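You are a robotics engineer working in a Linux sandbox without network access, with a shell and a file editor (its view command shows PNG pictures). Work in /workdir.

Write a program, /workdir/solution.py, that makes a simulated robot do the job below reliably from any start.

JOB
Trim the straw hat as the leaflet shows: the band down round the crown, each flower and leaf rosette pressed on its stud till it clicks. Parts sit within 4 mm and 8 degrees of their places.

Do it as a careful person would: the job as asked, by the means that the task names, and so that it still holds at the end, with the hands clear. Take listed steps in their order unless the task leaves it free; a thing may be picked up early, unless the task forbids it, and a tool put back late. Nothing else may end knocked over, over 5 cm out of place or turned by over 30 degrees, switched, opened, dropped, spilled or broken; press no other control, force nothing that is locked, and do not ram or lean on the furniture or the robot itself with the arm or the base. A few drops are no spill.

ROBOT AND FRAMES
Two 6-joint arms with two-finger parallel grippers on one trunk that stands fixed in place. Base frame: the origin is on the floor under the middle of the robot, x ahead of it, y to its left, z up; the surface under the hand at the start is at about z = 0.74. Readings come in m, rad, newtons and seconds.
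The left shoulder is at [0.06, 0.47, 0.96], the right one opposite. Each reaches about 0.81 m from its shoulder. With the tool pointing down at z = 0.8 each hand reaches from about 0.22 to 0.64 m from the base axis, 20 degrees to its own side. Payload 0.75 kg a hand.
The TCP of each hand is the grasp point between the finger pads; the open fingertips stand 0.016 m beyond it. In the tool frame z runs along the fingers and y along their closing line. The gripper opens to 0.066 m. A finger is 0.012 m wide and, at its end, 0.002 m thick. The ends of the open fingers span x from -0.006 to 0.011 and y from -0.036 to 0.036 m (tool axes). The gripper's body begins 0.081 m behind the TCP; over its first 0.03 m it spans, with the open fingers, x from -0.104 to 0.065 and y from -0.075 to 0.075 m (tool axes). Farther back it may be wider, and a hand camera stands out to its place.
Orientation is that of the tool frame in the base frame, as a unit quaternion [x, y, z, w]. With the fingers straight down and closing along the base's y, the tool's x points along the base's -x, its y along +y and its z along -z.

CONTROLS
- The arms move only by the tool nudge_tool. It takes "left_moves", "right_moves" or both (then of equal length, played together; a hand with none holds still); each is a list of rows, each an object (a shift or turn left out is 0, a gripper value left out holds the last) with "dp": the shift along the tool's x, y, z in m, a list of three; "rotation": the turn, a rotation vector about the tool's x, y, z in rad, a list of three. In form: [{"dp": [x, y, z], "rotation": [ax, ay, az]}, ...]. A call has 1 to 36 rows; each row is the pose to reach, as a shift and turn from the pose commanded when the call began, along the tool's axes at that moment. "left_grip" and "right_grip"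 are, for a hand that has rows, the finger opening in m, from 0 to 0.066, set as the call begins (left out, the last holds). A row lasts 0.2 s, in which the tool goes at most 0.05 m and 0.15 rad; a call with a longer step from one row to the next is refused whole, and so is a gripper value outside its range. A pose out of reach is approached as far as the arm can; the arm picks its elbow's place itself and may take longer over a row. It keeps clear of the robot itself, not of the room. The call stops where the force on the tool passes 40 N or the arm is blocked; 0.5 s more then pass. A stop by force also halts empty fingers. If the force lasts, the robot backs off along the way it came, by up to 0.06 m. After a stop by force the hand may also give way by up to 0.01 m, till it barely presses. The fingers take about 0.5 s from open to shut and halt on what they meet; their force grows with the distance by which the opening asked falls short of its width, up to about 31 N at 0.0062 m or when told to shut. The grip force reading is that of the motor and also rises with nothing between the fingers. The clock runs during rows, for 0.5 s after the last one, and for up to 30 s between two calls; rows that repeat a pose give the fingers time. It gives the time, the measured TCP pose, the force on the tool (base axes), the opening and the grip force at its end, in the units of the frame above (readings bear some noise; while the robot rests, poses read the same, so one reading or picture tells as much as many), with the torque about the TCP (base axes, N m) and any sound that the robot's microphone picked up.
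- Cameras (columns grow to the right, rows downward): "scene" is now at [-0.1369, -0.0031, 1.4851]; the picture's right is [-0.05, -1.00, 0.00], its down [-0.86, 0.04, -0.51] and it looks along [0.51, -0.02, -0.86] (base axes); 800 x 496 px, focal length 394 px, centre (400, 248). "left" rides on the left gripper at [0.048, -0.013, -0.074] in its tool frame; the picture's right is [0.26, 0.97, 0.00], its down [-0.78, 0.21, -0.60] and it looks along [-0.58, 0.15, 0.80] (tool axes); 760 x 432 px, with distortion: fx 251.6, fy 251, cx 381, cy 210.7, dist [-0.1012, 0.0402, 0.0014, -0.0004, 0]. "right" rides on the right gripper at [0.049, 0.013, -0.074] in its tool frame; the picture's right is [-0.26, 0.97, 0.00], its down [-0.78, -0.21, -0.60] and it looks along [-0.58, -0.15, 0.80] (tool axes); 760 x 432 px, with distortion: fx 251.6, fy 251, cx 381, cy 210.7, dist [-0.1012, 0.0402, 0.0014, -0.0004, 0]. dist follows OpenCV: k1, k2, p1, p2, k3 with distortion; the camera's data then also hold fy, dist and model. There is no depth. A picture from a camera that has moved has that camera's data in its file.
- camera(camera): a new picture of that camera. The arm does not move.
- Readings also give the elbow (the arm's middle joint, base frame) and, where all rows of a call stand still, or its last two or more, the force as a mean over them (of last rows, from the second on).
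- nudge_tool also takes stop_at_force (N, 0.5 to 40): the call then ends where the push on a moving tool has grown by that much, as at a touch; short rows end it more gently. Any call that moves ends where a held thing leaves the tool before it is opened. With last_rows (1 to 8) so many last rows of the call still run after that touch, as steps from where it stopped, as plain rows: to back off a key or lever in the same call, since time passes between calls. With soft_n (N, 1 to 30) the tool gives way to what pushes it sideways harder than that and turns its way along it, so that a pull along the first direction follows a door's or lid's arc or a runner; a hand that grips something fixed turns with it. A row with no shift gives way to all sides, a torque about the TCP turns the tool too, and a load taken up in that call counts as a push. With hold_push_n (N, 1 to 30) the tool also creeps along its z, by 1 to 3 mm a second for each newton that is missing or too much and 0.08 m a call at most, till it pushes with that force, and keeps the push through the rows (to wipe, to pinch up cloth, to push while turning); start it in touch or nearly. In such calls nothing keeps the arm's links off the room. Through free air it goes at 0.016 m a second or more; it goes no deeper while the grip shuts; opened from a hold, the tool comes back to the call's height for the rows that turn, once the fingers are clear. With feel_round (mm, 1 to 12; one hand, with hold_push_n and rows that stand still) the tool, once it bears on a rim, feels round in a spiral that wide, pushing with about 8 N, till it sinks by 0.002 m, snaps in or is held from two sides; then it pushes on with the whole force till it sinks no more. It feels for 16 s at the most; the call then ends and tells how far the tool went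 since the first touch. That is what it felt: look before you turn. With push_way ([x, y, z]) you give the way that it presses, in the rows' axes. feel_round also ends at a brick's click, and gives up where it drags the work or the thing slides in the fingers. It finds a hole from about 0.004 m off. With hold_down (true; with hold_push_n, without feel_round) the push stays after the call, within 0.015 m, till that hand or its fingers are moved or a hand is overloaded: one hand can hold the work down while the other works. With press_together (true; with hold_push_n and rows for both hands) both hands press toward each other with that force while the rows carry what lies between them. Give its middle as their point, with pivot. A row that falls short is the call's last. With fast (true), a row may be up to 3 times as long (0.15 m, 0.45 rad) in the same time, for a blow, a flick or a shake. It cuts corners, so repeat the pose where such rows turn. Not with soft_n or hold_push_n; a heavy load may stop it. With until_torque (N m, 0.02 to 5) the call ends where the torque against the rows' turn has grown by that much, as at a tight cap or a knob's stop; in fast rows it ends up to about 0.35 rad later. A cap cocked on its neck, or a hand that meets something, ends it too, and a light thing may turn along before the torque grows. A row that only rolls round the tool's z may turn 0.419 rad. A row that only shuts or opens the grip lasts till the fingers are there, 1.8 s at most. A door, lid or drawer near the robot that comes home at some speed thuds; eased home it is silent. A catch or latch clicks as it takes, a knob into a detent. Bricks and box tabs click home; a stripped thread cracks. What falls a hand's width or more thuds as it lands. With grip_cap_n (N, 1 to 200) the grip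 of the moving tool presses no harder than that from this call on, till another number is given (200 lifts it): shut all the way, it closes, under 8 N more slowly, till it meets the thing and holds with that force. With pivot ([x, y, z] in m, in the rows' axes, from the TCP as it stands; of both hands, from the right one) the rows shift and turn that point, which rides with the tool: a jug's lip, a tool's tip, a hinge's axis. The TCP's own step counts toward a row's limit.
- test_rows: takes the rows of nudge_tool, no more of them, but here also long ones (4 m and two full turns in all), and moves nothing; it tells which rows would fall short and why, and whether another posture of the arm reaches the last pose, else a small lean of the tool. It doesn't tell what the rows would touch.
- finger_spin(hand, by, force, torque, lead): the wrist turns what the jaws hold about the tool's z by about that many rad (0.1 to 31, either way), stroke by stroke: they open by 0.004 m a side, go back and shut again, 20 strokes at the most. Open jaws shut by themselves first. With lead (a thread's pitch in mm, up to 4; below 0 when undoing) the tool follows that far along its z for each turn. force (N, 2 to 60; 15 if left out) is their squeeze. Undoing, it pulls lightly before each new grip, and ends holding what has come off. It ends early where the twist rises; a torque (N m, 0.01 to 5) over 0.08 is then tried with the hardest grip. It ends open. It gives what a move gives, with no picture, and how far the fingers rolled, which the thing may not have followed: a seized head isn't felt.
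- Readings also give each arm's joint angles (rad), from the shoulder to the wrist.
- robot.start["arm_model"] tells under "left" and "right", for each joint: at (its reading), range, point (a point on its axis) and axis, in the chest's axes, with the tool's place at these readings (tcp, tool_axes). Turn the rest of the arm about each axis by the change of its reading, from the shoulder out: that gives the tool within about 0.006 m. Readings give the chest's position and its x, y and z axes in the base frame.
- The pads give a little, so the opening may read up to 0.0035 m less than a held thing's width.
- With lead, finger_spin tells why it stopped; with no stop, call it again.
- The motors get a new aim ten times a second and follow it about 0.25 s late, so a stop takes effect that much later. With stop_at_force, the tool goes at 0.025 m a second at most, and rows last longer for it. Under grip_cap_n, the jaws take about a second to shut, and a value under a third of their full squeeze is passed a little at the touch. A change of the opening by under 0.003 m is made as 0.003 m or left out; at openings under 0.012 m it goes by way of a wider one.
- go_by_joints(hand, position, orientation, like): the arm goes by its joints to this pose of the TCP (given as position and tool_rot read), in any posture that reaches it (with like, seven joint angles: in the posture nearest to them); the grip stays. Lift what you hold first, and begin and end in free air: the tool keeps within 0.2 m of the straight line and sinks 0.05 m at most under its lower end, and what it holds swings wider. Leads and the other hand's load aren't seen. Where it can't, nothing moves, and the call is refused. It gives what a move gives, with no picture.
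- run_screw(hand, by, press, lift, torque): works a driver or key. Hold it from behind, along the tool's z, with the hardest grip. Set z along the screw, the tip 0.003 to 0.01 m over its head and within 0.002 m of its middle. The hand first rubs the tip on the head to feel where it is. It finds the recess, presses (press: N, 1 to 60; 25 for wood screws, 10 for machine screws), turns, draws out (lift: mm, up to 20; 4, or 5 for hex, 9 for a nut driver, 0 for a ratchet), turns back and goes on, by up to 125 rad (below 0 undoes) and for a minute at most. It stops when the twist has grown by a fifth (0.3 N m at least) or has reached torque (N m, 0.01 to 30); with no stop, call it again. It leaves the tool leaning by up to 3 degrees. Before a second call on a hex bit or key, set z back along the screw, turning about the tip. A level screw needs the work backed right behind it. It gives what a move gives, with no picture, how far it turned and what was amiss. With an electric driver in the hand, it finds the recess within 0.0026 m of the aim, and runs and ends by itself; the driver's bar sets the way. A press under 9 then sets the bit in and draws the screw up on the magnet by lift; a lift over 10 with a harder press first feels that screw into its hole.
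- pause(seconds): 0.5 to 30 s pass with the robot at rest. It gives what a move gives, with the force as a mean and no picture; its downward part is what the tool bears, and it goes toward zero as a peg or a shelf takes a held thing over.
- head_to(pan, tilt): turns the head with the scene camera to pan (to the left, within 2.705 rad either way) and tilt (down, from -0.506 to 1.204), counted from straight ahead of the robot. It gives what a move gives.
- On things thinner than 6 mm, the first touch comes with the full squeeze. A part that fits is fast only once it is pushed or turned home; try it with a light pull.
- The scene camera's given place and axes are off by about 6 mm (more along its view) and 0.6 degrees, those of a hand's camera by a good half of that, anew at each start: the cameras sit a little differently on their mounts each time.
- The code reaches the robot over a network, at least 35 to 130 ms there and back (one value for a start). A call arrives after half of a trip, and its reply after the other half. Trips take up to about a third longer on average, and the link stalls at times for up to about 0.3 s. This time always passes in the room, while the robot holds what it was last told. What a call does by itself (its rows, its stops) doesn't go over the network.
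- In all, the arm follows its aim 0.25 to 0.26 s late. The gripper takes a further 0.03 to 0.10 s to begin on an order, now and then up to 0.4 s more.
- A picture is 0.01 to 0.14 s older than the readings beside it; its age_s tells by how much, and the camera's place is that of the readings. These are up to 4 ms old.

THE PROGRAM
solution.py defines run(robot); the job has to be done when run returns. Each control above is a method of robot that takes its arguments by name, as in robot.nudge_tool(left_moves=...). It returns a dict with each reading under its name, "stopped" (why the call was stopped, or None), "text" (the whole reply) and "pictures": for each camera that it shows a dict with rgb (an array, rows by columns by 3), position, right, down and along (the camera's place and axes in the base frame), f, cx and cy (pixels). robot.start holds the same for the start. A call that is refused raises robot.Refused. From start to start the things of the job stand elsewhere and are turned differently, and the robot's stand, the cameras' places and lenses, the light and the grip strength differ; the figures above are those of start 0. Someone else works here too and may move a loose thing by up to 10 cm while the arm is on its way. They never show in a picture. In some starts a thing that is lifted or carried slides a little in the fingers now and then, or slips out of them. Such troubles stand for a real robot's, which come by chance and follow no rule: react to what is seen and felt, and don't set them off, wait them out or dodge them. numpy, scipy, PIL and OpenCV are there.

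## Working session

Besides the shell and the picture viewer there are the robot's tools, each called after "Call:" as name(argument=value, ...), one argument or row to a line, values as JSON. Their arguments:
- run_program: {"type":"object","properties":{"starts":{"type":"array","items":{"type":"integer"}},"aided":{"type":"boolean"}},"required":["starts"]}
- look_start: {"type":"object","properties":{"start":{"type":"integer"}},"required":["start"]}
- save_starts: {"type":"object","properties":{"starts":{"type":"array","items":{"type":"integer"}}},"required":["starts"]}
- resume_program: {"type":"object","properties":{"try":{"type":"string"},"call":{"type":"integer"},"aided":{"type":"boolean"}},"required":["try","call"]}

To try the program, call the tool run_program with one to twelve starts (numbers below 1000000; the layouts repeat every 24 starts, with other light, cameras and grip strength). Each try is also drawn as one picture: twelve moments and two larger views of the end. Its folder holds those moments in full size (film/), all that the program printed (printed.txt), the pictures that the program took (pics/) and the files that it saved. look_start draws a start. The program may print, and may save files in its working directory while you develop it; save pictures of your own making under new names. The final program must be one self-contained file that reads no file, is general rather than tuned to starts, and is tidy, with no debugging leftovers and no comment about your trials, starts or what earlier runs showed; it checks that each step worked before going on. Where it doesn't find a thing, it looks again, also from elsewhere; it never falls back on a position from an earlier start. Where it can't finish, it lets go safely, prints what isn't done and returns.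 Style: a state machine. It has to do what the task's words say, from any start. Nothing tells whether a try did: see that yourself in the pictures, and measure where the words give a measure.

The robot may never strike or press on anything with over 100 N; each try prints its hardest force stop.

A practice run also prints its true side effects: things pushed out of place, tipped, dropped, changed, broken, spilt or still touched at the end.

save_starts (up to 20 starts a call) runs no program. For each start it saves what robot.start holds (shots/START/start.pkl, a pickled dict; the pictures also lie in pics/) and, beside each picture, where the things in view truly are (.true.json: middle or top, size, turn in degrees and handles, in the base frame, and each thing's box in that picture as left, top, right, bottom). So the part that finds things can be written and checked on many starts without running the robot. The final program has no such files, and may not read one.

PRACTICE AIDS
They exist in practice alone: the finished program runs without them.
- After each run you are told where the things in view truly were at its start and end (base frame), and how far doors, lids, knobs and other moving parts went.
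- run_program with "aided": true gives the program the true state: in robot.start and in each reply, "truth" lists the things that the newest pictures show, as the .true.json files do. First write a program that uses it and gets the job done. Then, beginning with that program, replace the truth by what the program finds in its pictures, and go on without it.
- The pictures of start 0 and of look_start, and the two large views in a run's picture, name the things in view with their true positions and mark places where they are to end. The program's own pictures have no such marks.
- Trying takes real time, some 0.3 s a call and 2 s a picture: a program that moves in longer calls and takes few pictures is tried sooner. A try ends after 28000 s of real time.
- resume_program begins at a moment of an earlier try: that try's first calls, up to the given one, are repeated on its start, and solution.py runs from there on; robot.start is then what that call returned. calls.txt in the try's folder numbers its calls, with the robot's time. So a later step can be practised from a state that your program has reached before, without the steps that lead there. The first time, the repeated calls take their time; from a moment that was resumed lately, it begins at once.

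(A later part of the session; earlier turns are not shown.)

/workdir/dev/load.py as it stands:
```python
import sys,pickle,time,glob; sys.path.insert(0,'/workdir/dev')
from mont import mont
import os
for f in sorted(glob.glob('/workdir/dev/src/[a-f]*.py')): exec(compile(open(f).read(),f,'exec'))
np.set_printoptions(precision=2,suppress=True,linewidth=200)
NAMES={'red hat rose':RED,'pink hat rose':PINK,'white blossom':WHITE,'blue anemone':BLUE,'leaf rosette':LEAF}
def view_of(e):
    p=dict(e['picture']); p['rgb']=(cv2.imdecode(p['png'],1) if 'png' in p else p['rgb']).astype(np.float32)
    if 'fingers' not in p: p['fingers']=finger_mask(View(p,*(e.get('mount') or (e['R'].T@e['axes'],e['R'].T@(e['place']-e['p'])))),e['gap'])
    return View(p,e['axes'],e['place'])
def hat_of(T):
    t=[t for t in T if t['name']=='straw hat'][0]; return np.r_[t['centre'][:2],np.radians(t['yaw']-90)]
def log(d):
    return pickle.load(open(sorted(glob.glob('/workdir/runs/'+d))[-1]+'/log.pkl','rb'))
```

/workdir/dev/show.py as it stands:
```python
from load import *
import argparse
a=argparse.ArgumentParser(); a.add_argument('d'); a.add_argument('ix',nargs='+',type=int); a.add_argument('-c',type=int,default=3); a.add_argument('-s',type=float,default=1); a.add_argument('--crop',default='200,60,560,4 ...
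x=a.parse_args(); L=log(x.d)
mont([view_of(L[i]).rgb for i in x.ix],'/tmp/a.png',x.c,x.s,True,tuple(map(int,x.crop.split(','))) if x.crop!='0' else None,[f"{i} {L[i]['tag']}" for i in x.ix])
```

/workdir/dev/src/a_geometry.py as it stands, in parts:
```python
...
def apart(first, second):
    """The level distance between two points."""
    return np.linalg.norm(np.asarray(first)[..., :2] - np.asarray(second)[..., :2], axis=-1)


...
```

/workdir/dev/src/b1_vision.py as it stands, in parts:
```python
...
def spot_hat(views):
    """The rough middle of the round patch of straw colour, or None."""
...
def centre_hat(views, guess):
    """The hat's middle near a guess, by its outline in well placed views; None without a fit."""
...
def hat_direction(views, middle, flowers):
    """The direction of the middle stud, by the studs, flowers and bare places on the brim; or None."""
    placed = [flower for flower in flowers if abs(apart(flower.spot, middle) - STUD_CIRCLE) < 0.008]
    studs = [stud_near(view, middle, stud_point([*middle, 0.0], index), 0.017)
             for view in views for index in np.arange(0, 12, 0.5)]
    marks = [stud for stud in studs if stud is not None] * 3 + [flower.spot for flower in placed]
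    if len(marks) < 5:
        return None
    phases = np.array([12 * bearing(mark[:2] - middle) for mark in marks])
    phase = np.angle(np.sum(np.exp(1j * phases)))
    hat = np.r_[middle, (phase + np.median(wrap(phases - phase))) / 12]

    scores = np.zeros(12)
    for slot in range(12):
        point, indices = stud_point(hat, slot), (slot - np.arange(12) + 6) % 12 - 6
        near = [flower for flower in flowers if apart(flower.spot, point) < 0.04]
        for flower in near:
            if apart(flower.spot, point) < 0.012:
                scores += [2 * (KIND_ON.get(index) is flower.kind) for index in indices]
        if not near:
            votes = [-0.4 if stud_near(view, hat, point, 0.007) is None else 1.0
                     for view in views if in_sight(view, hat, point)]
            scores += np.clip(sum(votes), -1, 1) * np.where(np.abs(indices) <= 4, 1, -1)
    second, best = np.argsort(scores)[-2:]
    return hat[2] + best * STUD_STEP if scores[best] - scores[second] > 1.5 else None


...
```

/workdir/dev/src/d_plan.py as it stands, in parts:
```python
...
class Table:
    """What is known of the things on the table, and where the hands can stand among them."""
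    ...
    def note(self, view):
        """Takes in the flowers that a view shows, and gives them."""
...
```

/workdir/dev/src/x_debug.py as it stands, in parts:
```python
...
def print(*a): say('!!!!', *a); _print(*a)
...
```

Call:
run_program(
  starts=[9,21,2,12,0,11],
  aided=true,
)

```text
start 9: the program ran to its end; ended at 1793 s after 1005 calls; force stops 0; side effects: none; picture: runs/022_start9/film.png
truly, at the start (base frame, m): straw hat middle [0.397, -0.051, 0.778], turned -177.0 degrees; blue hat band middle [0.318, 0.264, 0.756], turned -101.0 degrees; leaf rosette middle [0.46, -0.288, 0.752], turned 144.0 degrees; blue anemone middle [0.423, -0.525, 0.751], turned -147.0 degrees; pink hat rose middle [0.516, 0.173, 0.756], turned 69.0 degrees; white blossom middle [0.225, -0.459, 0.751], turned 78.0 degrees; red hat rose middle [0.292, -0.37, 0.758], turned 82.0 degrees; white blossom middle [0.317, -0.276, 0.751], turned -66.0 degrees; pink hat rose middle [0.394, -0.383, 0.756], turned -26.0 degrees; blue anemone middle [0.512, 0.294, 0.751], turned 145.0 degrees; leaf rosette middle [0.343, -0.528, 0.752], turned 12.0 degrees; leaflet middle [0.694, -0.127, 0.873], turned -91.0 degrees
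truly, at the end (base frame, m): straw hat middle [0.445, -0.013, 0.778], turned -101.0 degrees; blue hat band middle [0.444, -0.013, 0.76], turned -142.0 degrees; leaf rosette middle [0.485, -0.128, 0.757], turned -71.0 degrees; blue anemone middle [0.423, -0.131, 0.756], turned 19.0 degrees; pink hat rose middle [0.406, 0.1, 0.761], turned 53.0 degrees; white blossom middle [0.355, 0.066, 0.756], turned -30.0 degrees; red hat rose middle [0.327, 0.01, 0.763], turned -40.0 degrees; white blossom middle [0.332, -0.052, 0.756], turned 27.0 degrees; pink hat rose middle [0.367, -0.104, 0.761], turned 127.0 degrees; blue anemone middle [0.468, 0.105, 0.756], turned 127.0 degrees; leaf rosette middle [0.523, 0.08, 0.757], turned 101.0 degrees; drilled block middle [0.458, 0.805, 0.761], turned -90.0 degrees; large orange ribbon reel middle [0.728, -0.508, 0.753], turned -70.0 degrees
The hat is trimmed.

start 21: the program ran to its end; ended at 3982 s after 2405 calls; force stops 10, the hardest at 48 N; side effects: none; picture: runs/022_start21/film.png
truly, at the start (base frame, m): straw hat middle [0.452, -0.024, 0.778], turned 104.0 degrees; blue hat band middle [0.395, 0.27, 0.756], turned -92.0 degrees; leaf rosette middle [0.325, -0.339, 0.752], turned -21.0 degrees; blue anemone middle [0.454, -0.511, 0.751], turned 154.0 degrees; pink hat rose middle [0.569, 0.216, 0.756], turned -79.0 degrees; white blossom middle [0.612, -0.38, 0.751], turned 60.0 degrees; red hat rose middle [0.462, -0.333, 0.758], turned -83.0 degrees; white blossom middle [0.328, -0.255, 0.751], turned 106.0 degrees; pink hat rose middle [0.486, -0.427, 0.756], turned 54.0 degrees; blue anemone middle [0.695, 0.204, 0.751], turned 153.0 degrees; leaf rosette middle [0.623, -0.277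, 0.752], turned 169.0 degrees
truly, at the end (base frame, m): straw hat middle [0.427, -0.157, 0.778], turned -156.0 degrees; blue hat band middle [0.428, -0.156, 0.76], turned 36.0 degrees; leaf rosette middle [0.325, -0.339, 0.752], turned -21.0 degrees; blue anemone middle [0.454, -0.511, 0.751], turned 154.0 degrees; pink hat rose middle [0.569, 0.216, 0.756], turned -79.0 degrees; white blossom middle [0.612, -0.38, 0.751], turned 60.0 degrees; red hat rose middle [0.462, -0.333, 0.758], turned -83.0 degrees; white blossom middle [0.317, -0.27, 0.751], turned 108.0 degrees; pink hat rose middle [0.486, -0.427, 0.756], turned 54.0 degrees; blue anemone middle [0.695, 0.204, 0.751], turned 153.0 degrees; leaf rosette middle [0.623, -0.277, 0.752], turned 169.0 degrees
turn_hat: the hat and its studs were not found
fetch_flower: the fingers met something on the way down
fetch_flower: the fingers met something on the way down
survey: the hat and its studs were not found
fetch_flower: the fingers met something on the way down
survey: the left arm was stopped on its way
fetch_flower: the fingers met something on the way down
survey: the hat and its studs were not found
fetch_flower: the fingers met something on the way down
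Not done: the red rose on stud 0, the white blossom on stud -1, the white blossom on stud 1, the pink rose on stud -2, the pink rose on stud 2, the blue anemone on stud -3, the blue anemone on stud 3, the leaf rosette on stud -4, the leaf rosette on stud 4

start 2: the program ran to its end; ended at 3092 s after 1971 calls; force stops 0; side effects: none; picture: runs/022_start2/film.png
truly, at the start (base frame, m): straw hat middle [0.335, -0.044, 0.778], turned 178.0 degrees; blue hat band middle [0.363, 0.367, 0.756], turned 22.0 degrees; leaf rosette middle [0.332, -0.243, 0.752], turned -75.0 degrees; blue anemone middle [0.41, -0.239, 0.751], turned 3.0 degrees; pink hat rose middle [0.358, 0.175, 0.756], turned -115.0 degrees; white blossom middle [0.543, -0.409, 0.751], turned 159.0 degrees; red hat rose middle [0.257, -0.266, 0.758], turned 68.0 degrees; white blossom middle [0.46, -0.308, 0.751], turned 137.0 degrees; pink hat rose middle [0.386, -0.417, 0.756], turned 93.0 degrees; blue anemone middle [0.534, 0.238, 0.751], turned 135.0 degrees; leaf rosette middle [0.317, -0.406, 0.752], turned -108.0 degrees; leaflet middle [0.689, -0.057, 0.873], turned -86.0 degrees
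truly, at the end (base frame, m): straw hat middle [0.446, -0.116, 0.778], turned -131.0 degrees; blue hat band middle [0.445, -0.116, 0.76], turned 35.0 degrees; leaf rosette middle [0.332, -0.243, 0.752], turned -75.0 degrees; blue anemone middle [0.416, -0.271, 0.751], turned -30.0 degrees; pink hat rose middle [0.358, 0.175, 0.756], turned -115.0 degrees; white blossom middle [0.543, -0.409, 0.751], turned 159.0 degrees; red hat rose middle [0.257, -0.266, 0.758], turned 68.0 degrees; white blossom middle [0.46, -0.308, 0.751], turned 137.0 degrees; pink hat rose middle [0.386, -0.417, 0.756], turned 93.0 degrees; blue anemone middle [0.534, 0.238, 0.751], turned 135.0 degrees; leaf rosette middle [0.317, -0.406, 0.752], turned -108.0 degrees; drilled block middle [0.458, 0.855, 0.761], turned -90.0 degrees; large orange ribbon reel middle [0.728, -0.458, 0.753], turned -70.0 degrees; black stock box middle [0.728, 0.402, 0.769], turned -93.0 degrees
turn_hat: the hat and its studs were not found
survey: the hat and its studs were not found
survey: the hat and its studs were not found
survey: the hat and its studs were not found
survey: the hat and its studs were not found
survey: the hat and its studs were not found
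survey: the hat and its studs were not found
survey: the hat and its studs were not found
survey: the hat and its studs were not found
Not done: the red rose on stud 0, the white blossom on stud -1, the white blossom on stud 1, the pink rose on stud -2, the pink rose on stud 2, the blue anemone on stud -3, the blue anemone on stud 3, the leaf rosette on stud -4, the leaf rosette on stud 4

start 12: the program ran to its end; ended at 1174 s after 681 calls; force stops 0; side effects: none; picture: runs/022_start12/film.png
truly, at the start (base frame, m): straw hat middle [0.425, -0.105, 0.778], turned -91.0 degrees; blue hat band middle [0.401, 0.217, 0.756], turned 63.0 degrees; leaf rosette middle [0.556, -0.324, 0.752], turned -176.0 degrees; blue anemone middle [0.588, -0.415, 0.751], turned 8.0 degrees; pink hat rose middle [0.562, 0.172, 0.756], turned 103.0 degrees; white blossom middle [0.384, -0.399, 0.751], turned -123.0 degrees; red hat rose middle [0.361, -0.306, 0.758], turned 49.0 degrees; white blossom middle [0.512, -0.405, 0.751], turned -14.0 degrees; pink hat rose middle [0.623, -0.328, 0.756], turned 137.0 degrees; blue anemone middle [0.629, 0.073, 0.751], turned 20.0 degrees; leaf rosette middle [0.659, -0.434, 0.752], turned -140.0 degrees
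truly, at the end (base frame, m): straw hat middle [0.418, -0.106, 0.778], turned -91.0 degrees; blue hat band middle [0.417, -0.105, 0.76], turned 70.0 degrees; leaf rosette middle [0.478, -0.212, 0.757], turned -34.0 degrees; blue anemone middle [0.416, -0.226, 0.756], turned 130.0 degrees; pink hat rose middle [0.356, -0.209, 0.761], turned -170.0 degrees; white blossom middle [0.313, -0.165, 0.756], turned -6.0 degrees; red hat rose middle [0.298, -0.104, 0.763], turned 91.0 degrees; white blossom middle [0.315, -0.045, 0.756], turned -2.0 degrees; pink hat rose middle [0.359, -0.002, 0.761], turned 113.0 degrees; blue anemone middle [0.42, 0.014, 0.756], turned -45.0 degrees; leaf rosette middle [0.478, -0.004, 0.757], turned -153.0 degrees; drilled block middle [0.558, 0.805, 0.761], turned -90.0 degrees
The hat is trimmed.

start 0: the program ran to its end; ended at 3934 s after 2535 calls; force stops 0; side effects: none; picture: runs/022_start0/film.png
truly, at the start (base frame, m): straw hat middle [0.491, 0.004, 0.778], turned -92.0 degrees; blue hat band middle [0.394, 0.277, 0.756], turned -86.0 degrees; leaf rosette middle [0.39, -0.197, 0.752], turned 66.0 degrees; blue anemone middle [0.277, -0.413, 0.751], turned -39.0 degrees; pink hat rose middle [0.646, 0.352, 0.756], turned 0.0 degrees; white blossom middle [0.522, -0.412, 0.751], turned 106.0 degrees; red hat rose middle [0.488, -0.313, 0.758], turned -61.0 degrees; white blossom middle [0.295, -0.125, 0.751], turned 92.0 degrees; pink hat rose middle [0.443, -0.417, 0.756], turned 85.0 degrees; blue anemone middle [0.553, 0.244, 0.751], turned -76.0 degrees; leaf rosette middle [0.489, -0.231, 0.752], turned -108.0 degrees; large orange ribbon reel middle [0.778, -0.458, 0.753], turned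 -70.0 degrees; leaflet middle [0.782, -0.06, 0.873], turned -89.0 degrees
truly, at the end (base frame, m): straw hat middle [0.439, -0.013, 0.778], turned -86.0 degrees; blue hat band middle [0.439, -0.013, 0.76], turned -100.0 degrees; leaf rosette middle [0.391, 0.004, 0.85], turned -29.0 degrees; blue anemone middle [0.447, -0.133, 0.756], turned -49.0 degrees; pink hat rose middle [0.372, 0.086, 0.761], turned -63.0 degrees; white blossom middle [0.388, 0.005, 0.827], turned 175.0 degrees; red hat rose middle [0.848, -0.262, 0.761], turned -53.0 degrees; white blossom middle [0.339, -0.08, 0.756], turned 163.0 degrees; pink hat rose middle [0.386, -0.121, 0.761], turned -120.0 degrees; blue anemone middle [0.431, 0.106, 0.756], turned -97.0 degrees; leaf rosette middle [0.507, -0.113, 0.757], turned 16.0 degrees; drilled block middle [0.508, 0.855, 0.761], turned -90.0 degrees
fetch_flower: the red rose was not well in the fingers
fetch_flower: the red rose was not well in the fingers
fetch_flower: the red rose was not well in the fingers
set_down: the crown is out of reach
set_down: the crown is out of reach
set_down: the crown is out of reach
Not done: the red rose on stud 0, the white blossom on stud -1, the leaf rosette on stud -4

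start 11: the program ran to its end; ended at 3483 s after 2258 calls; force stops 0; side effects: none; picture: runs/022_start11/film.png
truly, at the start (base frame, m): straw hat middle [0.419, -0.024, 0.778], turned -2.0 degrees; blue hat band middle [0.354, 0.256, 0.756], turned 108.0 degrees; leaf rosette middle [0.281, -0.384, 0.752], turned 103.0 degrees; blue anemone middle [0.447, -0.238, 0.751], turned -120.0 degrees; pink hat rose middle [0.54, 0.373, 0.756], turned -130.0 degrees; white blossom middle [0.374, -0.249, 0.751], turned -66.0 degrees; red hat rose middle [0.668, -0.425, 0.758], turned 127.0 degrees; white blossom middle [0.25, -0.245, 0.751], turned 64.0 degrees; pink hat rose middle [0.528, -0.229, 0.756], turned -117.0 degrees; blue anemone middle [0.566, 0.233, 0.751], turned 148.0 degrees; leaf rosette middle [0.56, -0.421, 0.752], turned -49.0 degrees; leaflet middle [0.745, 0.059, 0.873], turned -95.0 degrees
truly, at the end (base frame, m): straw hat middle [0.493, 0.047, 0.778], turned -52.0 degrees; blue hat band middle [0.492, 0.047, 0.76], turned -29.0 degrees; leaf rosette middle [0.281, -0.384, 0.752], turned 103.0 degrees; blue anemone middle [0.447, -0.238, 0.751], turned -120.0 degrees; pink hat rose middle [0.54, 0.373, 0.756], turned -130.0 degrees; white blossom middle [0.374, -0.249, 0.751], turned -66.0 degrees; red hat rose middle [0.668, -0.425, 0.758], turned 127.0 degrees; white blossom middle [0.25, -0.245, 0.751], turned 64.0 degrees; pink hat rose middle [0.528, -0.229, 0.756], turned -117.0 degrees; blue anemone middle [0.566, 0.233, 0.751], turned 148.0 degrees; leaf rosette middle [0.56, -0.421, 0.752], turned -49.0 degrees; drilled block middle [0.508, 0.855, 0.761], turned -90.0 degrees
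fetch_band: the band is not where it was
turn_hat: the hat and its studs were not found
survey: the hat and its studs were not found
survey: the hat and its studs were not found
survey: the hat and its studs were not found
survey: the hat and its studs were not found
survey: the hat and its studs were not found
survey: the hat and its studs were not found
survey: the hat and its studs were not found
survey: the hat and its studs were not found
Not done: the red rose on stud 0, the white blossom on stud -1, the white blossom on stud 1, the pink rose on stud -2, the pink rose on stud 2, the blue anemone on stud -3, the blue anemone on stud 3, the leaf rosette on stud -4, the leaf rosette on stud 4
```

```bash
cd /workdir/runs; rm -rf 022*/pics; for s in 2 11; do echo == $s; grep -v "held band\|   cal" 022_start$s/out.txt | cut -c1-200 | head -28; done; echo == 21; grep -v "held band\|   cal" 022_start21/out.txt | cut -c1-260 | head -60
```

```text
== 2
t=0 call=0 pic=0 prepare
t=11 call=8 pic=0 calibrate_arms
   hat [337.4 -43.7] 88.0 true ([0.335, -0.044], 88.0)
   leaflet [605.  -70.    4.5] (0.5924999999999999, -0.057, 4.0) band [367.4 367.1 755.5  -0.6  -0.3] [0.363, 0.367, 0.756]
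   flowers 9 blu[539 236 740] red[ 258 -267  740] pin[ 387 -419  740] lea[ 318 -406  740] whi[ 461 -310  740] whi[ 544 -412  740] lea[ 334 -242  740] blu[ 411 -240  740] pin[364 175 740]
t=133 call=98 pic=20 fetch_band
t=162 call=108 pic=22 lower_band
t=189 call=125 pic=28 check_band
   band True [336.6 -42.4 760.6   0.5   0.7] ([0.335, -0.043, 0.76], 0)
t=227 call=145 pic=32 turn_hat
   stroke ('right', -4, array([377.9, -36.7, 100.4]))
   hat [373.9 -37.2] 100.8 true ([0.372, -0.037], 101.0)
t=322 call=193 pic=42 turn_hat
   stroke ('right', 4, array([419.8, -56.6, 125.3]))
   hat [425.4 -62.6] 120.1 true ([0.423, -0.062], 121.0)
t=488 call=292 pic=62 turn_hat
   stroke ('right', 3, array([ 441.6, -111.9,  144.3]))
!!!! turn_hat: the hat and its studs were not found
t=739 call=446 pic=94 recover
t=739 call=446 pic=94 survey
!!!! survey: the hat and its studs were not found
t=1031 call=636 pic=134 recover
t=1031 call=636 pic=134 survey
!!!! survey: the hat and its studs were not found
t=1325 call=826 pic=174 recover
t=1325 call=826 pic=174 survey
!!!! survey: the hat and its studs were not found
t=1617 call=1016 pic=214 recover
== 11
t=0 call=0 pic=0 prepare
t=10 call=8 pic=0 calibrate_arms
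   hat [414.6 -22.3] 268.6 true ([0.419, -0.024], 268.0)
   leaflet [655.  75.  -6.] (0.6485, 0.059, -5.0) band [347.7 257.7 754.8   0.1  -1.4] [0.354, 0.256, 0.756]
   flowers 9 pin[534 376 740] blu[561 235 740] lea[ 279 -385  740] red[ 664 -423  740] lea[ 555 -418  740] whi[ 371 -248  740] whi[ 247 -245  740] pin[ 525 -226  740] blu[ 444 -236  740]
t=153 call=107 pic=22 fetch_band
t=182 call=117 pic=24 lower_band
t=206 call=132 pic=30 check_band
   band False [153.8 320.6 815.2 -20.9  20.9] ([0.42, -0.024, 0.76], 0)
t=244 call=152 pic=34 fetch_band
!!!! fetch_band: the band is not where it was
t=260 call=158 pic=35 recover
t=260 call=158 pic=35 survey
   hat [414.7 -22.2] 268.7 true ([0.419, -0.024], 268.0)
   leaflet [655.  75.  -6.] (0.6485, 0.059, -5.0) band [416.7 -21.7 761.2   0.2  -1.7] [0.42, -0.024, 0.76]
   flowers 10 pin[534 377 740] blu[561 236 740] lea[ 279 -385  740] red[ 665 -424  740] lea[ 556 -418  740] blu[425  64 744] whi[ 371 -248  740] whi[ 247 -245  740] pin[ 525 -226  740] blu[ 444 -236  
t=451 call=284 pic=63 turn_hat
   stroke ('left', -3, array([453.6,  16.7, 245.2]))
   hat [453.9  25. ] 248.7 true ([0.458, 0.023], 248.0)
t=712 call=439 pic=95 turn_hat
   stroke ('left', -2, array([450.7,  73.8, 224. ]))
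   hat [451.6  80.9] 226.1 true ([0.456, 0.079], 226.0)
t=885 call=541 pic=115 turn_hat
   stroke ('left', -4, array([480.3,  46.6, 214.8]))
!!!! turn_hat: the hat and its studs were not found
t=1140 call=700 pic=147 recover
t=1140 call=700 pic=147 survey
!!!! survey: the hat and its studs were not found
== 21
t=0 call=0 pic=0 prepare
t=11 call=8 pic=0 calibrate_arms
   hat [456.6 -19.3] 14.5 true ([0.452, -0.024], 14.0)
   leaflet [715. -80.   6.] (0.6945, -0.074, 4.0) band [395.9 274.9 753.8   1.2  -0.8] [0.395, 0.27, 0.756]
   flowers 9 blu[694 214 740] lea[ 331 -337  740] blu[ 465 -508  740] whi[ 335 -253  740] pin[ 496 -423  740] red[ 472 -330  740] lea[ 635 -273  740] whi[ 623 -376  740] pin[572 223 740]
t=157 call=110 pic=22 fetch_band
t=189 call=120 pic=24 lower_band
t=212 call=134 pic=30 check_band
   band False [459.4 -21.8 801.4   4.9   9. ] ([0.454, -0.026, 0.803], 10)
t=252 call=156 pic=34 fetch_band
t=276 call=169 pic=36 lower_band
t=307 call=190 pic=44 check_band
   band False [461.5 -25.8 802.3   4.8   9.1] ([0.458, -0.03, 0.803], 11)
t=347 call=211 pic=48 fetch_band
t=367 call=221 pic=50 lower_band
t=390 call=239 pic=58 check_band
   band False [467.4 -32.3 802.1   3.9   9.2] ([0.463, -0.037, 0.803], 10)
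t=430 call=260 pic=62 fetch_band
t=454 call=272 pic=64 lower_band
t=503 call=308 pic=78 check_band
   band False [470.4 -36.9 804.9   7.4   7.8] ([0.467, -0.04, 0.804], 12)
t=544 call=330 pic=82 fetch_band
t=567 call=342 pic=84 lower_band
t=604 call=371 pic=96 check_band
   band False [476.4 -40.5 801.5   4.8   9. ] ([0.472, -0.045, 0.803], 11)
t=645 call=393 pic=100 fetch_band
t=677 call=409 pic=102 lower_band
t=715 call=433 pic=110 check_band
   band False [483.6 -47.3 801.5   4.8   9. ] ([0.479, -0.052, 0.803], 11)
t=756 call=455 pic=114 fetch_band
t=791 call=469 pic=116 lower_band
t=820 call=490 pic=124 check_band
   band True [489.7 -36.2 761.1   0.1   0.4] ([0.485, -0.042, 0.76], 0)
t=859 call=512 pic=128 turn_hat
   stroke ('left', 3, array([449.2, -62.9,  39.2]))
   hat [447.  -65.7] 37.0 true ([0.441, -0.071], 36.0)
t=962 call=568 pic=138 turn_hat
   stroke ('right', 4, array([ 456.5, -116.3,   61.2]))
      .. 580 nudge_tool stopped in row 15 (right hand): the held thing left the tool; the commanded pose is now the measured one ['stopped in row 15 (right hand): the held thing left the tool; the commanded pose is now the measured one'] [0.3 0.7 0.1] [-0.1 -1
   hat [458.4 -95.6] 54.0 true ([0.452, -0.101], 53.0)
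t=1056 call=623 pic=148 turn_hat
   stroke ('left', 2, array([ 413. , -115.4,   78.6]))
   hat [ 408.8 -121.4] 76.0 true ([0.403, -0.126], 75.0)
t=1144 call=676 pic=158 turn_hat
   stroke ('right', 4, array([ 434.4, -162.8,  100.7]))
      .. 685 nudge_tool stopped in row 1 (right hand): the force on the tool passed its limit at 45 N (the readings are from after the stop); the commanded pose is now the measured one ['stopped in row 1 (right hand): the force on the tool passed its limit at 
   hat [ 408.8 -108.2] 73.9 true ([0.403, -0.113], 73.0)
t=1232 call=729 pic=168 turn_hat
   stroke ('right', 4, array([ 436.2, -148.9,   98.5]))
      .. 741 nudge_tool stopped in row 4 (right hand): the held thing left the tool; the commanded pose is now the measured one ['stopped in row 4 (right hand): the held thing left the tool; the commanded pose is now the measured one'] [ 0.2 -0.2  0. ] [1.3 1.
   hat [ 413.7 -102.3] 74.1 true ([0.408, -0.107], 74.0)
t=1327 call=783 pic=178 turn_hat
   stroke ('right', 4, array([ 440.9, -143.1,   98.7]))
      .. 795 nudge_tool stopped in row 4 (right hand): the held thing left the tool; the commanded pose is now the measured one ['stopped in row 4 (right hand): the held thing left the tool; the commanded pose is now the measured one'] [ 1.4  0.2 -0.1] [-0.6 -
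   hat [416.4 -93.9] 74.9 true ([0.411, -0.098], 74.0)
t=1424 call=838 pic=188 turn_hat
   stroke ('right', 4, array([ 443. , -134.9,   99.5]))
      .. 850 nudge_tool stopped in row 3 (right hand): the held thing left the tool; the commanded pose is now the measured one ['stopped in row 3 (right hand): the held thing left the tool; the commanded pose is now the measured one'] [ 1.1 -0.8  0.4] [-0.2  
   hat [418.9 -83.8] 74.4 true ([0.413, -0.088], 74.0)
t=1522 call=893 pic=198 turn_hat
```

```bash
cd /workdir/runs; grep -v "held band\|   cal" 022_start0/out.txt | cut -c1-200 | head -50; grep -n "set_down\|!!!!" 022_start0/out.txt | cut -c1-120 | tail -22
```

```text
t=0 call=0 pic=0 prepare
t=11 call=8 pic=0 calibrate_arms
   hat [497.   -1.1] 177.0 true ([0.491, 0.004], 178.0)
   leaflet [700. -70.   0.] (0.6855, -0.06, 1.0) band [404.2 273.9 754.3   0.6  -0.1] [0.394, 0.277, 0.756]
   flowers 9 pin[656 347 740] blu[ 279 -417  740] pin[ 445 -423  740] red[ 493 -319  740] whi[ 524 -417  740] lea[ 494 -234  740] lea[ 394 -202  740] whi[ 300 -127  740] blu[564 239 740]
t=157 call=111 pic=22 fetch_band
t=188 call=121 pic=24 lower_band
t=212 call=136 pic=30 check_band
   band True [496.7   0.  760.8   0.7   0.3] ([0.491, 0.004, 0.76], 0)
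t=252 call=158 pic=34 fetch_flower right red rose [ 492.9 -319.1  740. ] lean 0.42 stud 0 merit -0.1
t=268 call=163 pic=35 survey
   hat [496.9  -1.1] 177.0 true ([0.491, 0.004], 178.0)
   leaflet [700. -70.   0.] (0.6855, -0.06, 1.0) band [496.7   0.  760.8   0.7   0.3] [0.491, 0.004, 0.76]
   flowers 10 pin[656 347 740] blu[564 239 740] blu[ 278 -416  740] whi[ 299 -127  740] pin[ 444 -423  740] red[ 573 -310  740] whi[ 524 -417  740] lea[ 494 -234  740] lea[ 394 -202  740] blu[416  24 
t=392 call=248 pic=53 fetch_flower right red rose [ 572.9 -310.5  740. ] lean 0.42 stud 0 merit -0.1
   hold none 54 0.0429
t=416 call=258 pic=55 set_down
   hold 55 False gap 0.0429 foot-nom [0. 0. 0.] free None true (array([10.7,  7.4,  0.7]), 180)
   touch [ 1.1  0.8 76.1] push 5.0 F [-3.3 -5.3  6.7]  dt 16 [52. 46. 64. -4. 47.  1.]
t=448 call=278 pic=56 fetch_flower left red rose [457.6  -0.4 816. ] lean 0.42 stud 0 merit 7.0
!!!! fetch_flower: the red rose was not well in the fingers
t=483 call=297 pic=58 recover
t=485 call=299 pic=58 survey
   hat [496.9  -1. ] 177.0 true ([0.491, 0.004], 178.0)
   leaflet [705. -70.   0.] (0.6855, -0.06, 1.0) band [496.7   0.  760.8   0.7   0.3] [0.491, 0.005, 0.76]
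   flowers 10 pin[656 347 740] blu[ 278 -417  740] pin[ 444 -423  740] red[ 588 -307  740] whi[ 524 -417  740] lea[ 494 -234  740] lea[ 394 -202  740] whi[ 300 -127  740] blu[563 239 740] blu[416  25 
t=603 call=381 pic=76 fetch_flower right red rose [ 588.1 -307.4  740. ] lean 0.42 stud 0 merit -0.1
!!!! fetch_flower: the red rose was not well in the fingers
t=636 call=396 pic=78 recover
t=638 call=398 pic=78 survey
   hat [497.  -1.] 177.0 true ([0.491, 0.004], 178.0)
   leaflet [705. -70.   0.] (0.6855, -0.06, 1.0) band [496.7   0.  760.8   0.7   0.3] [0.491, 0.005, 0.76]
   flowers 9 pin[656 347 740] blu[563 238 740] blu[ 278 -417  740] pin[ 445 -423  740] red[ 674 -353  740] whi[ 524 -417  740] lea[ 494 -234  740] lea[ 394 -202  740] whi[ 300 -127  740]
t=755 call=481 pic=96 fetch_flower right red rose [ 674.4 -352.5  740. ] lean 0.42 stud 0 merit -0.0
!!!! fetch_flower: the red rose was not well in the fingers
t=783 call=493 pic=97 recover
t=786 call=495 pic=97 survey
   hat [497.  -1.] 177.0 true ([0.491, 0.004], 178.0)
   leaflet [700. -70.   0.] (0.6855, -0.06, 1.0) band [496.7   0.  760.8   0.7   0.3] [0.491, 0.005, 0.76]
   flowers 9 pin[656 347 740] blu[563 238 740] blu[ 278 -416  740] whi[ 299 -128  740] pin[ 444 -423  740] whi[ 524 -417  740] lea[ 494 -234  740] lea[ 394 -202  740] blu[417  23 744]
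t=909 call=580 pic=115 survey
   hat [497.   -0.9] 177.0 true ([0.491, 0.004], 178.0)
   leaflet [705. -70.   0.] (0.6855, -0.06, 1.0) band [496.7   0.  760.8   0.7   0.3] [0.491, 0.005, 0.76]
   flowers 8 pin[656 347 740] blu[ 278 -417  740] pin[ 445 -423  740] whi[ 524 -418  740] lea[ 495 -234  740] lea[ 394 -202  740] whi[ 300 -127  740] blu[564 239 740]
t=1028 call=661 pic=133 survey
   hat [496.9  -1. ] 177.0 true ([0.491, 0.004], 178.0)
   leaflet [705. -70.   0.] (0.6855, -0.06, 1.0) band [496.7   0.  760.8   0.7   0.3] [0.491, 0.005, 0.76]
   flowers 8 pin[656 347 740] blu[563 239 740] blu[ 279 -417  740] pin[ 444 -423  740] whi[ 524 -417  740] lea[ 494 -234  740] lea[ 394 -202  740] whi[ 300 -127  740]
t=1143 call=741 pic=151 survey
   hat [497.   -0.9] 177.0 true ([0.491, 0.004], 178.0)
25:t=416 call=258 pic=55 set_down
29:!!!! fetch_flower: the red rose was not well in the fingers
36:!!!! fetch_flower: the red rose was not well in the fingers
43:!!!! fetch_flower: the red rose was not well in the fingers
81:t=1699 call=1112 pic=229 set_down
160:t=3262 call=2106 pic=425 set_down
166:t=3326 call=2139 pic=430 set_down
167:!!!! set_down: the crown is out of reach
181:t=3484 call=2245 pic=454 set_down
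182:!!!! set_down: the crown is out of reach
198:t=3662 call=2364 pic=481 set_down
204:t=3711 call=2395 pic=484 set_down
205:!!!! set_down: the crown is out of reach
220:!!!! Not done: the red rose on stud 0, the white blossom on stud -1, the leaf rosette on stud -4
```

```bash
cd /workdir/dev; cat > m.py <<'E'
from load import *
import load
src=open('src/b1_vision.py').read().replace("    second, best = np.argsort(scores)[-2:]","    print('  marks',len(marks),'scores',scores)\n    second, best = np.argsort(scores)[-2:]").replace("            scores += np.clip(sum(votes)","            print(slot,votes,end='; ')\n            scores += np.clip(sum(votes)")
exec(src,load.__dict__)
for d,rg in (('022_start2',range(64,72)),('022_start2',range(82,94)),('022_start11',range(135,147))):
    L=log(d); V=[view_of(L[i]) for i in rg]; T=hat_of([t for i in rg for t in L[i]['truth']])
    g=spot_hat(V); m=centre_hat(V,g); print(d,[L[i]['h'][0] for i in rg],'true',T*[1e3,1e3,57.3],g,m)
    tb=Table(); tb.hat=np.r_[m,0]
    for v in V: tb.note(v)
    print([(f.kind.name,(f.spot*1000).round()) for f in tb.flowers if apart(f.spot,m)<.17])
    r=load.hat_direction(V,m,tb.flowers); print(r)
E
python m.py
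```

```text
022_start2 ['r', 'r', 'r', 'r', 'l', 'l', 'l', 'l'] true [ 446.   -116.   -221.02] [ 0.44 -0.12] [ 0.45 -0.12]
[('leaf rosette', array([ 333., -242.,  740.])), ('blue anemone', array([ 444., -200.,  744.])), ('blue anemone', array([ 417., -272.,  740.]))]
0 []; 1 []; 2 [1.0]; 3 [1.0, 1.0]; 4 [1.0, 1.0, 1.0, -0.4]; 5 [1.0, 1.0, 1.0]; 6 [1.0, 1.0, 1.0]; 7 [1.0, 1.0]; 8 [1.0, 1.0, 1.0]; 10 [-0.4]; 11 [-0.4];   marks 51 scores [0.2 0.2 2.2 5.  7.8 7.8 7.  4.2 2.2 0.2 0.2 0.2]
None
022_start2 ['r', 'r', 'r', 'r', 'r', 'r', 'l', 'l', 'l', 'l', 'l', 'l'] true [ 446.   -116.   -221.02] [ 0.44 -0.12] [ 0.45 -0.12]
[('leaf rosette', array([ 333., -242.,  740.])), ('blue anemone', array([ 417., -272.,  740.])), ('blue anemone', array([ 363., -105.,  744.])), ('blue anemone', array([391., -51., 744.]))]
0 []; 1 []; 2 [1.0]; 3 [1.0, 1.0]; 4 [1.0, 1.0, 1.0, 1.0]; 7 [1.0, 1.0, 1.0, 1.0]; 8 [1.0, 1.0, 1.0, 1.0, 1.0]; 10 [-0.4]; 11 [-0.4];   marks 99 scores [ 2.2  0.2  0.2  3.   5.8  5.8  5.   2.2  0.2 -1.8  0.2  2.2]
None
022_start11 ['l', 'l', 'l', 'l', 'l', 'l', 'r', 'r', 'r', 'r', 'r', 'r'] true [ 493.     47.   -142.01] [0.48 0.05] [0.49 0.05]
[]
0 []; 1 [-0.4]; 2 [-0.4]; 3 [1.0, 1.0]; 4 [1.0, 1.0, 1.0, 1.0, 1.0]; 5 [1.0, 1.0, 1.0, 1.0, 1.0]; 6 [1.0, 1.0, 1.0, 1.0, 1.0]; 7 [1.0, 1.0, 1.0, 1.0, 1.0, 1.0]; 8 [1.0, 1.0, 1.0]; 9 [1.0, 1.0]; 10 [1.0]; 11 [];   marks 144 scores [1.2 1.2 1.2 1.2 3.2 5.2 8.  8.8 6.8 4.  1.2 1.2]
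None
```

```bash
cd /workdir/dev; cat > m.py <<'E'
from load import *
L=log('022_start0'); last=None
for i,e in enumerate(L[:120]):
    t=[t for t in e['truth'] if t['name']=='red hat rose']
    if t and (t[0]['centre'],t[0]['tilt'])!=last: last=(t[0]['centre'],t[0]['tilt']); print(i,e['tag'],last,t[0]['size'],(e['p']*1000).round())
for d in glob.glob('/workdir/runs/02[12]*'):
    L=log(d.split('/')[-1]); s=set()
    for e in L:
        for t in e['truth']:
            if t['name'] in NAMES and t['tilt']>8: s.add((t['name'],t['tilt']//10*10))
    print(d,s)
E
python m.py; rm -f /tmp/a.png; python show.py '022_start0' 34 53 54 56 76 96 -c 3 -s 1.5 --crop 180,40,580,400
```

```text
0 calibrate_arms ([0.488, -0.313, 0.758], 0) [0.046, 0.046, 0.036] [220. 380. 940.]
34 fetch_flower ([0.581, -0.31, 0.758], 180) [0.046, 0.046, 0.036] [ 493. -319.  811.]
54 fetch_flower ([0.579, -0.309, 0.815], 180) [0.046, 0.046, 0.036] [ 570. -310.  820.]
55 set_down ([0.457, 0.011, 0.874], 180) [0.046, 0.046, 0.036] [455.  -3. 878.]
56 fetch_flower ([0.459, 0.012, 0.834], 180) [0.046, 0.046, 0.036] [457.   0. 886.]
78 survey ([0.687, -0.347, 0.758], 180) [0.046, 0.046, 0.036] [219. 380. 941.]
97 survey ([0.848, -0.262, 0.761], 180) [0.046, 0.046, 0.036] [219. 299. 941.]
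/workdir/runs/021_start21 set()
/workdir/runs/022_start12 set()
/workdir/runs/021_start9 set()
/workdir/runs/021_start12 set()
/workdir/runs/022_start21 set()
/workdir/runs/022_start2 set()
/workdir/runs/021_start2 set()
/workdir/runs/021_start20 set()
/workdir/runs/022_start11 set()
/workdir/runs/021_start0 set()
/workdir/runs/022_start9 set()
/workdir/runs/022_start0 {('red hat rose', 180)}
```

View /tmp/a.png

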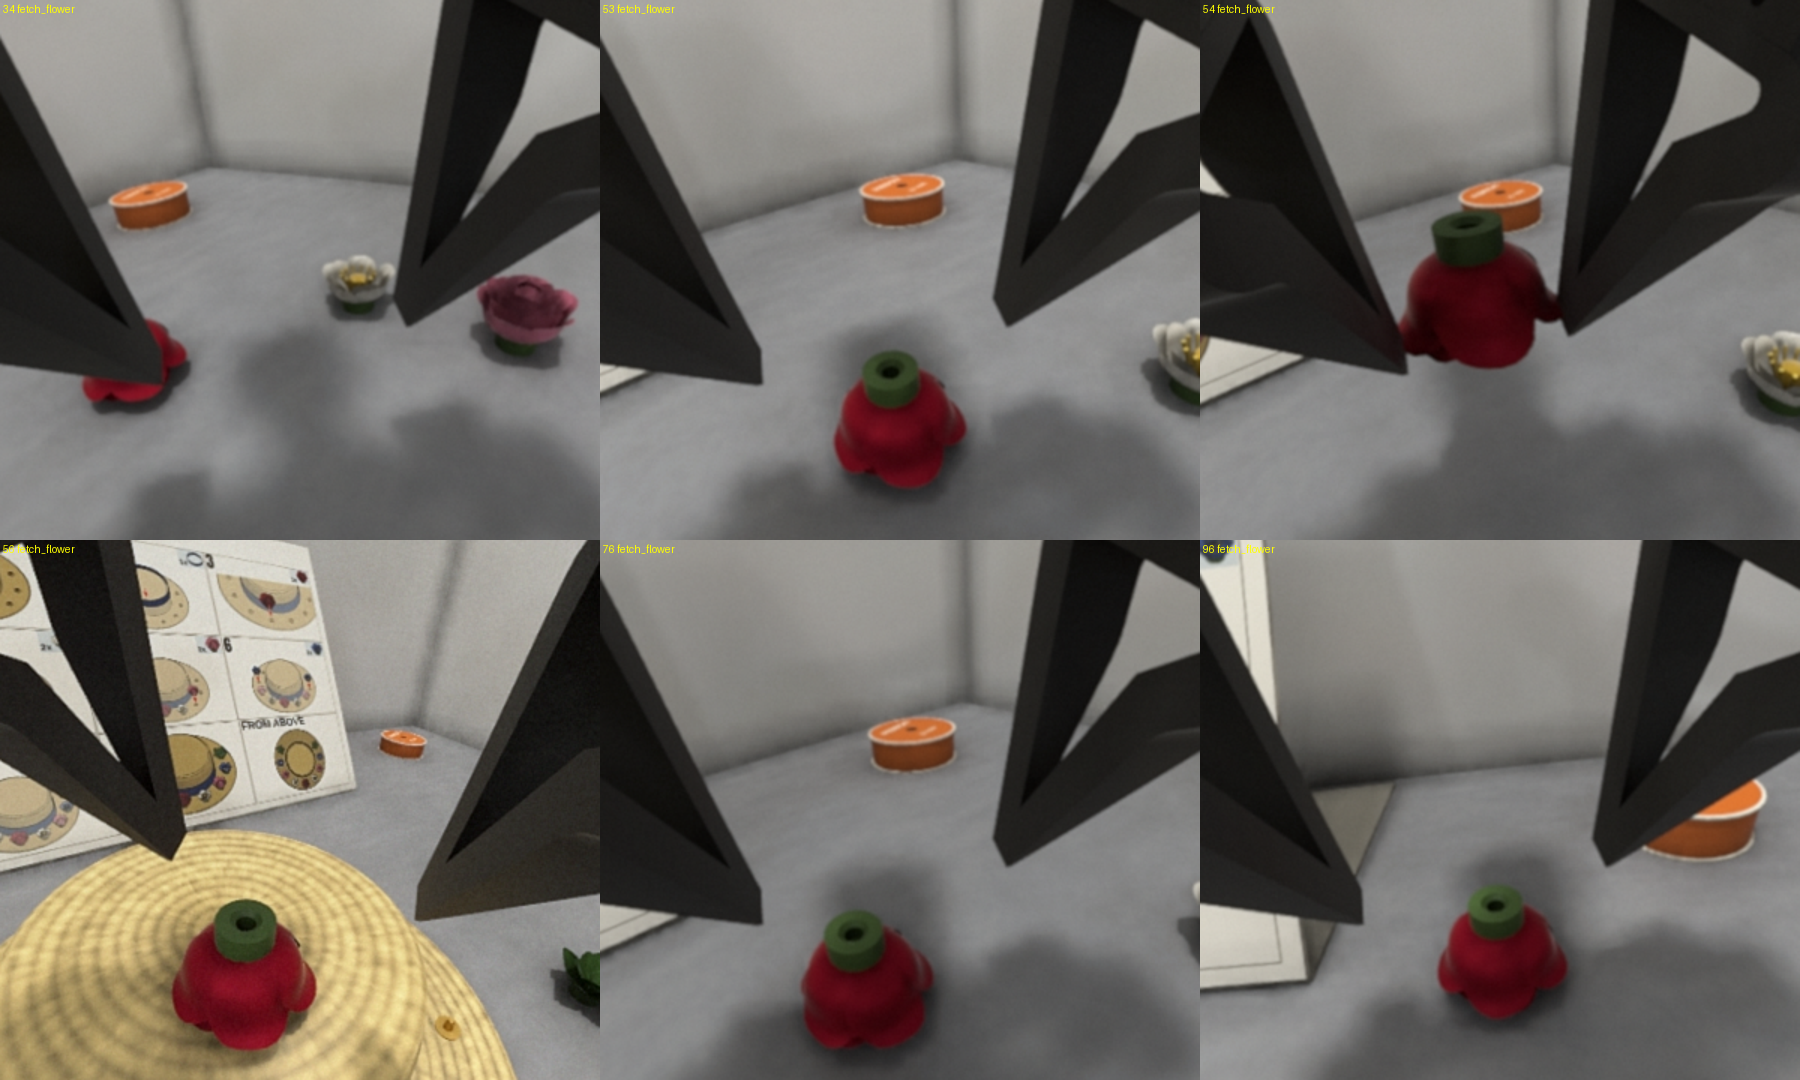

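```bash
cd /workdir; ls; ls dev dev/src runs; wc -l dev/src/*; cat dev/mk.sh; df -h /workdir | tail -1
```

```text
__pycache__
dev
pics
runs
shots
solution.py
start0
dev:
e1.py
e2.py
e3.py
e4.py
finger_fit.py
geo.py
geo2.py
geofit.py
hatfit.py
kinid.py
kinid2.py
lagfit.py
lib0.py
lib1.py
load.py
m.py
mk.sh
mont.py
show.py
src
src_old
t_band.py
t_foot.py

dev/src:
a_geometry.py
b1_vision.py
b2_things.py
c_arm.py
d_plan.py
f_job.py
x1.py
x2.py
x3.py
x4.py
x5.py
x6.py
x7.py
x8.py
x_common.py
x_debug.py

runs:
003_start4
004_start4
005_start8
006_start13
006_start17
006_start8
007_start8
008_start8
009_start8
010_start8
011_start8
012_start8
013_start8
014_start8
015_start9
016_start0
017_start10
017_start11
017_start12
017_start13
017_start2
017_start20
017_start21
017_start9
018_start0
019_start0
020_start0
021_start0
021_start12
021_start2
021_start20
021_start21
021_start9
022_start0
022_start11
022_start12
022_start2
022_start21
022_start9
   172 dev/src/a_geometry.py
   366 dev/src/b1_vision.py
   177 dev/src/b2_things.py
   396 dev/src/c_arm.py
   207 dev/src/d_plan.py
   516 dev/src/f_job.py
    26 dev/src/x1.py
    26 dev/src/x2.py
    45 dev/src/x3.py
    50 dev/src/x4.py
    16 dev/src/x5.py
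    31 dev/src/x6.py
    10 dev/src/x7.py
    23 dev/src/x8.py
    62 dev/src/x_common.py
    85 dev/src/x_debug.py
  2208 total
#!/bin/bash
cd /workdir/dev/src; cat [a-f]*.py $(for x in "$@"; do echo $x.py; done) > /workdir/solution.py; python -m py_compile /workdir/solution.py; wc -l /workdir/solution.py
/dev/vda        252G  3.9G   78G   5% /
```

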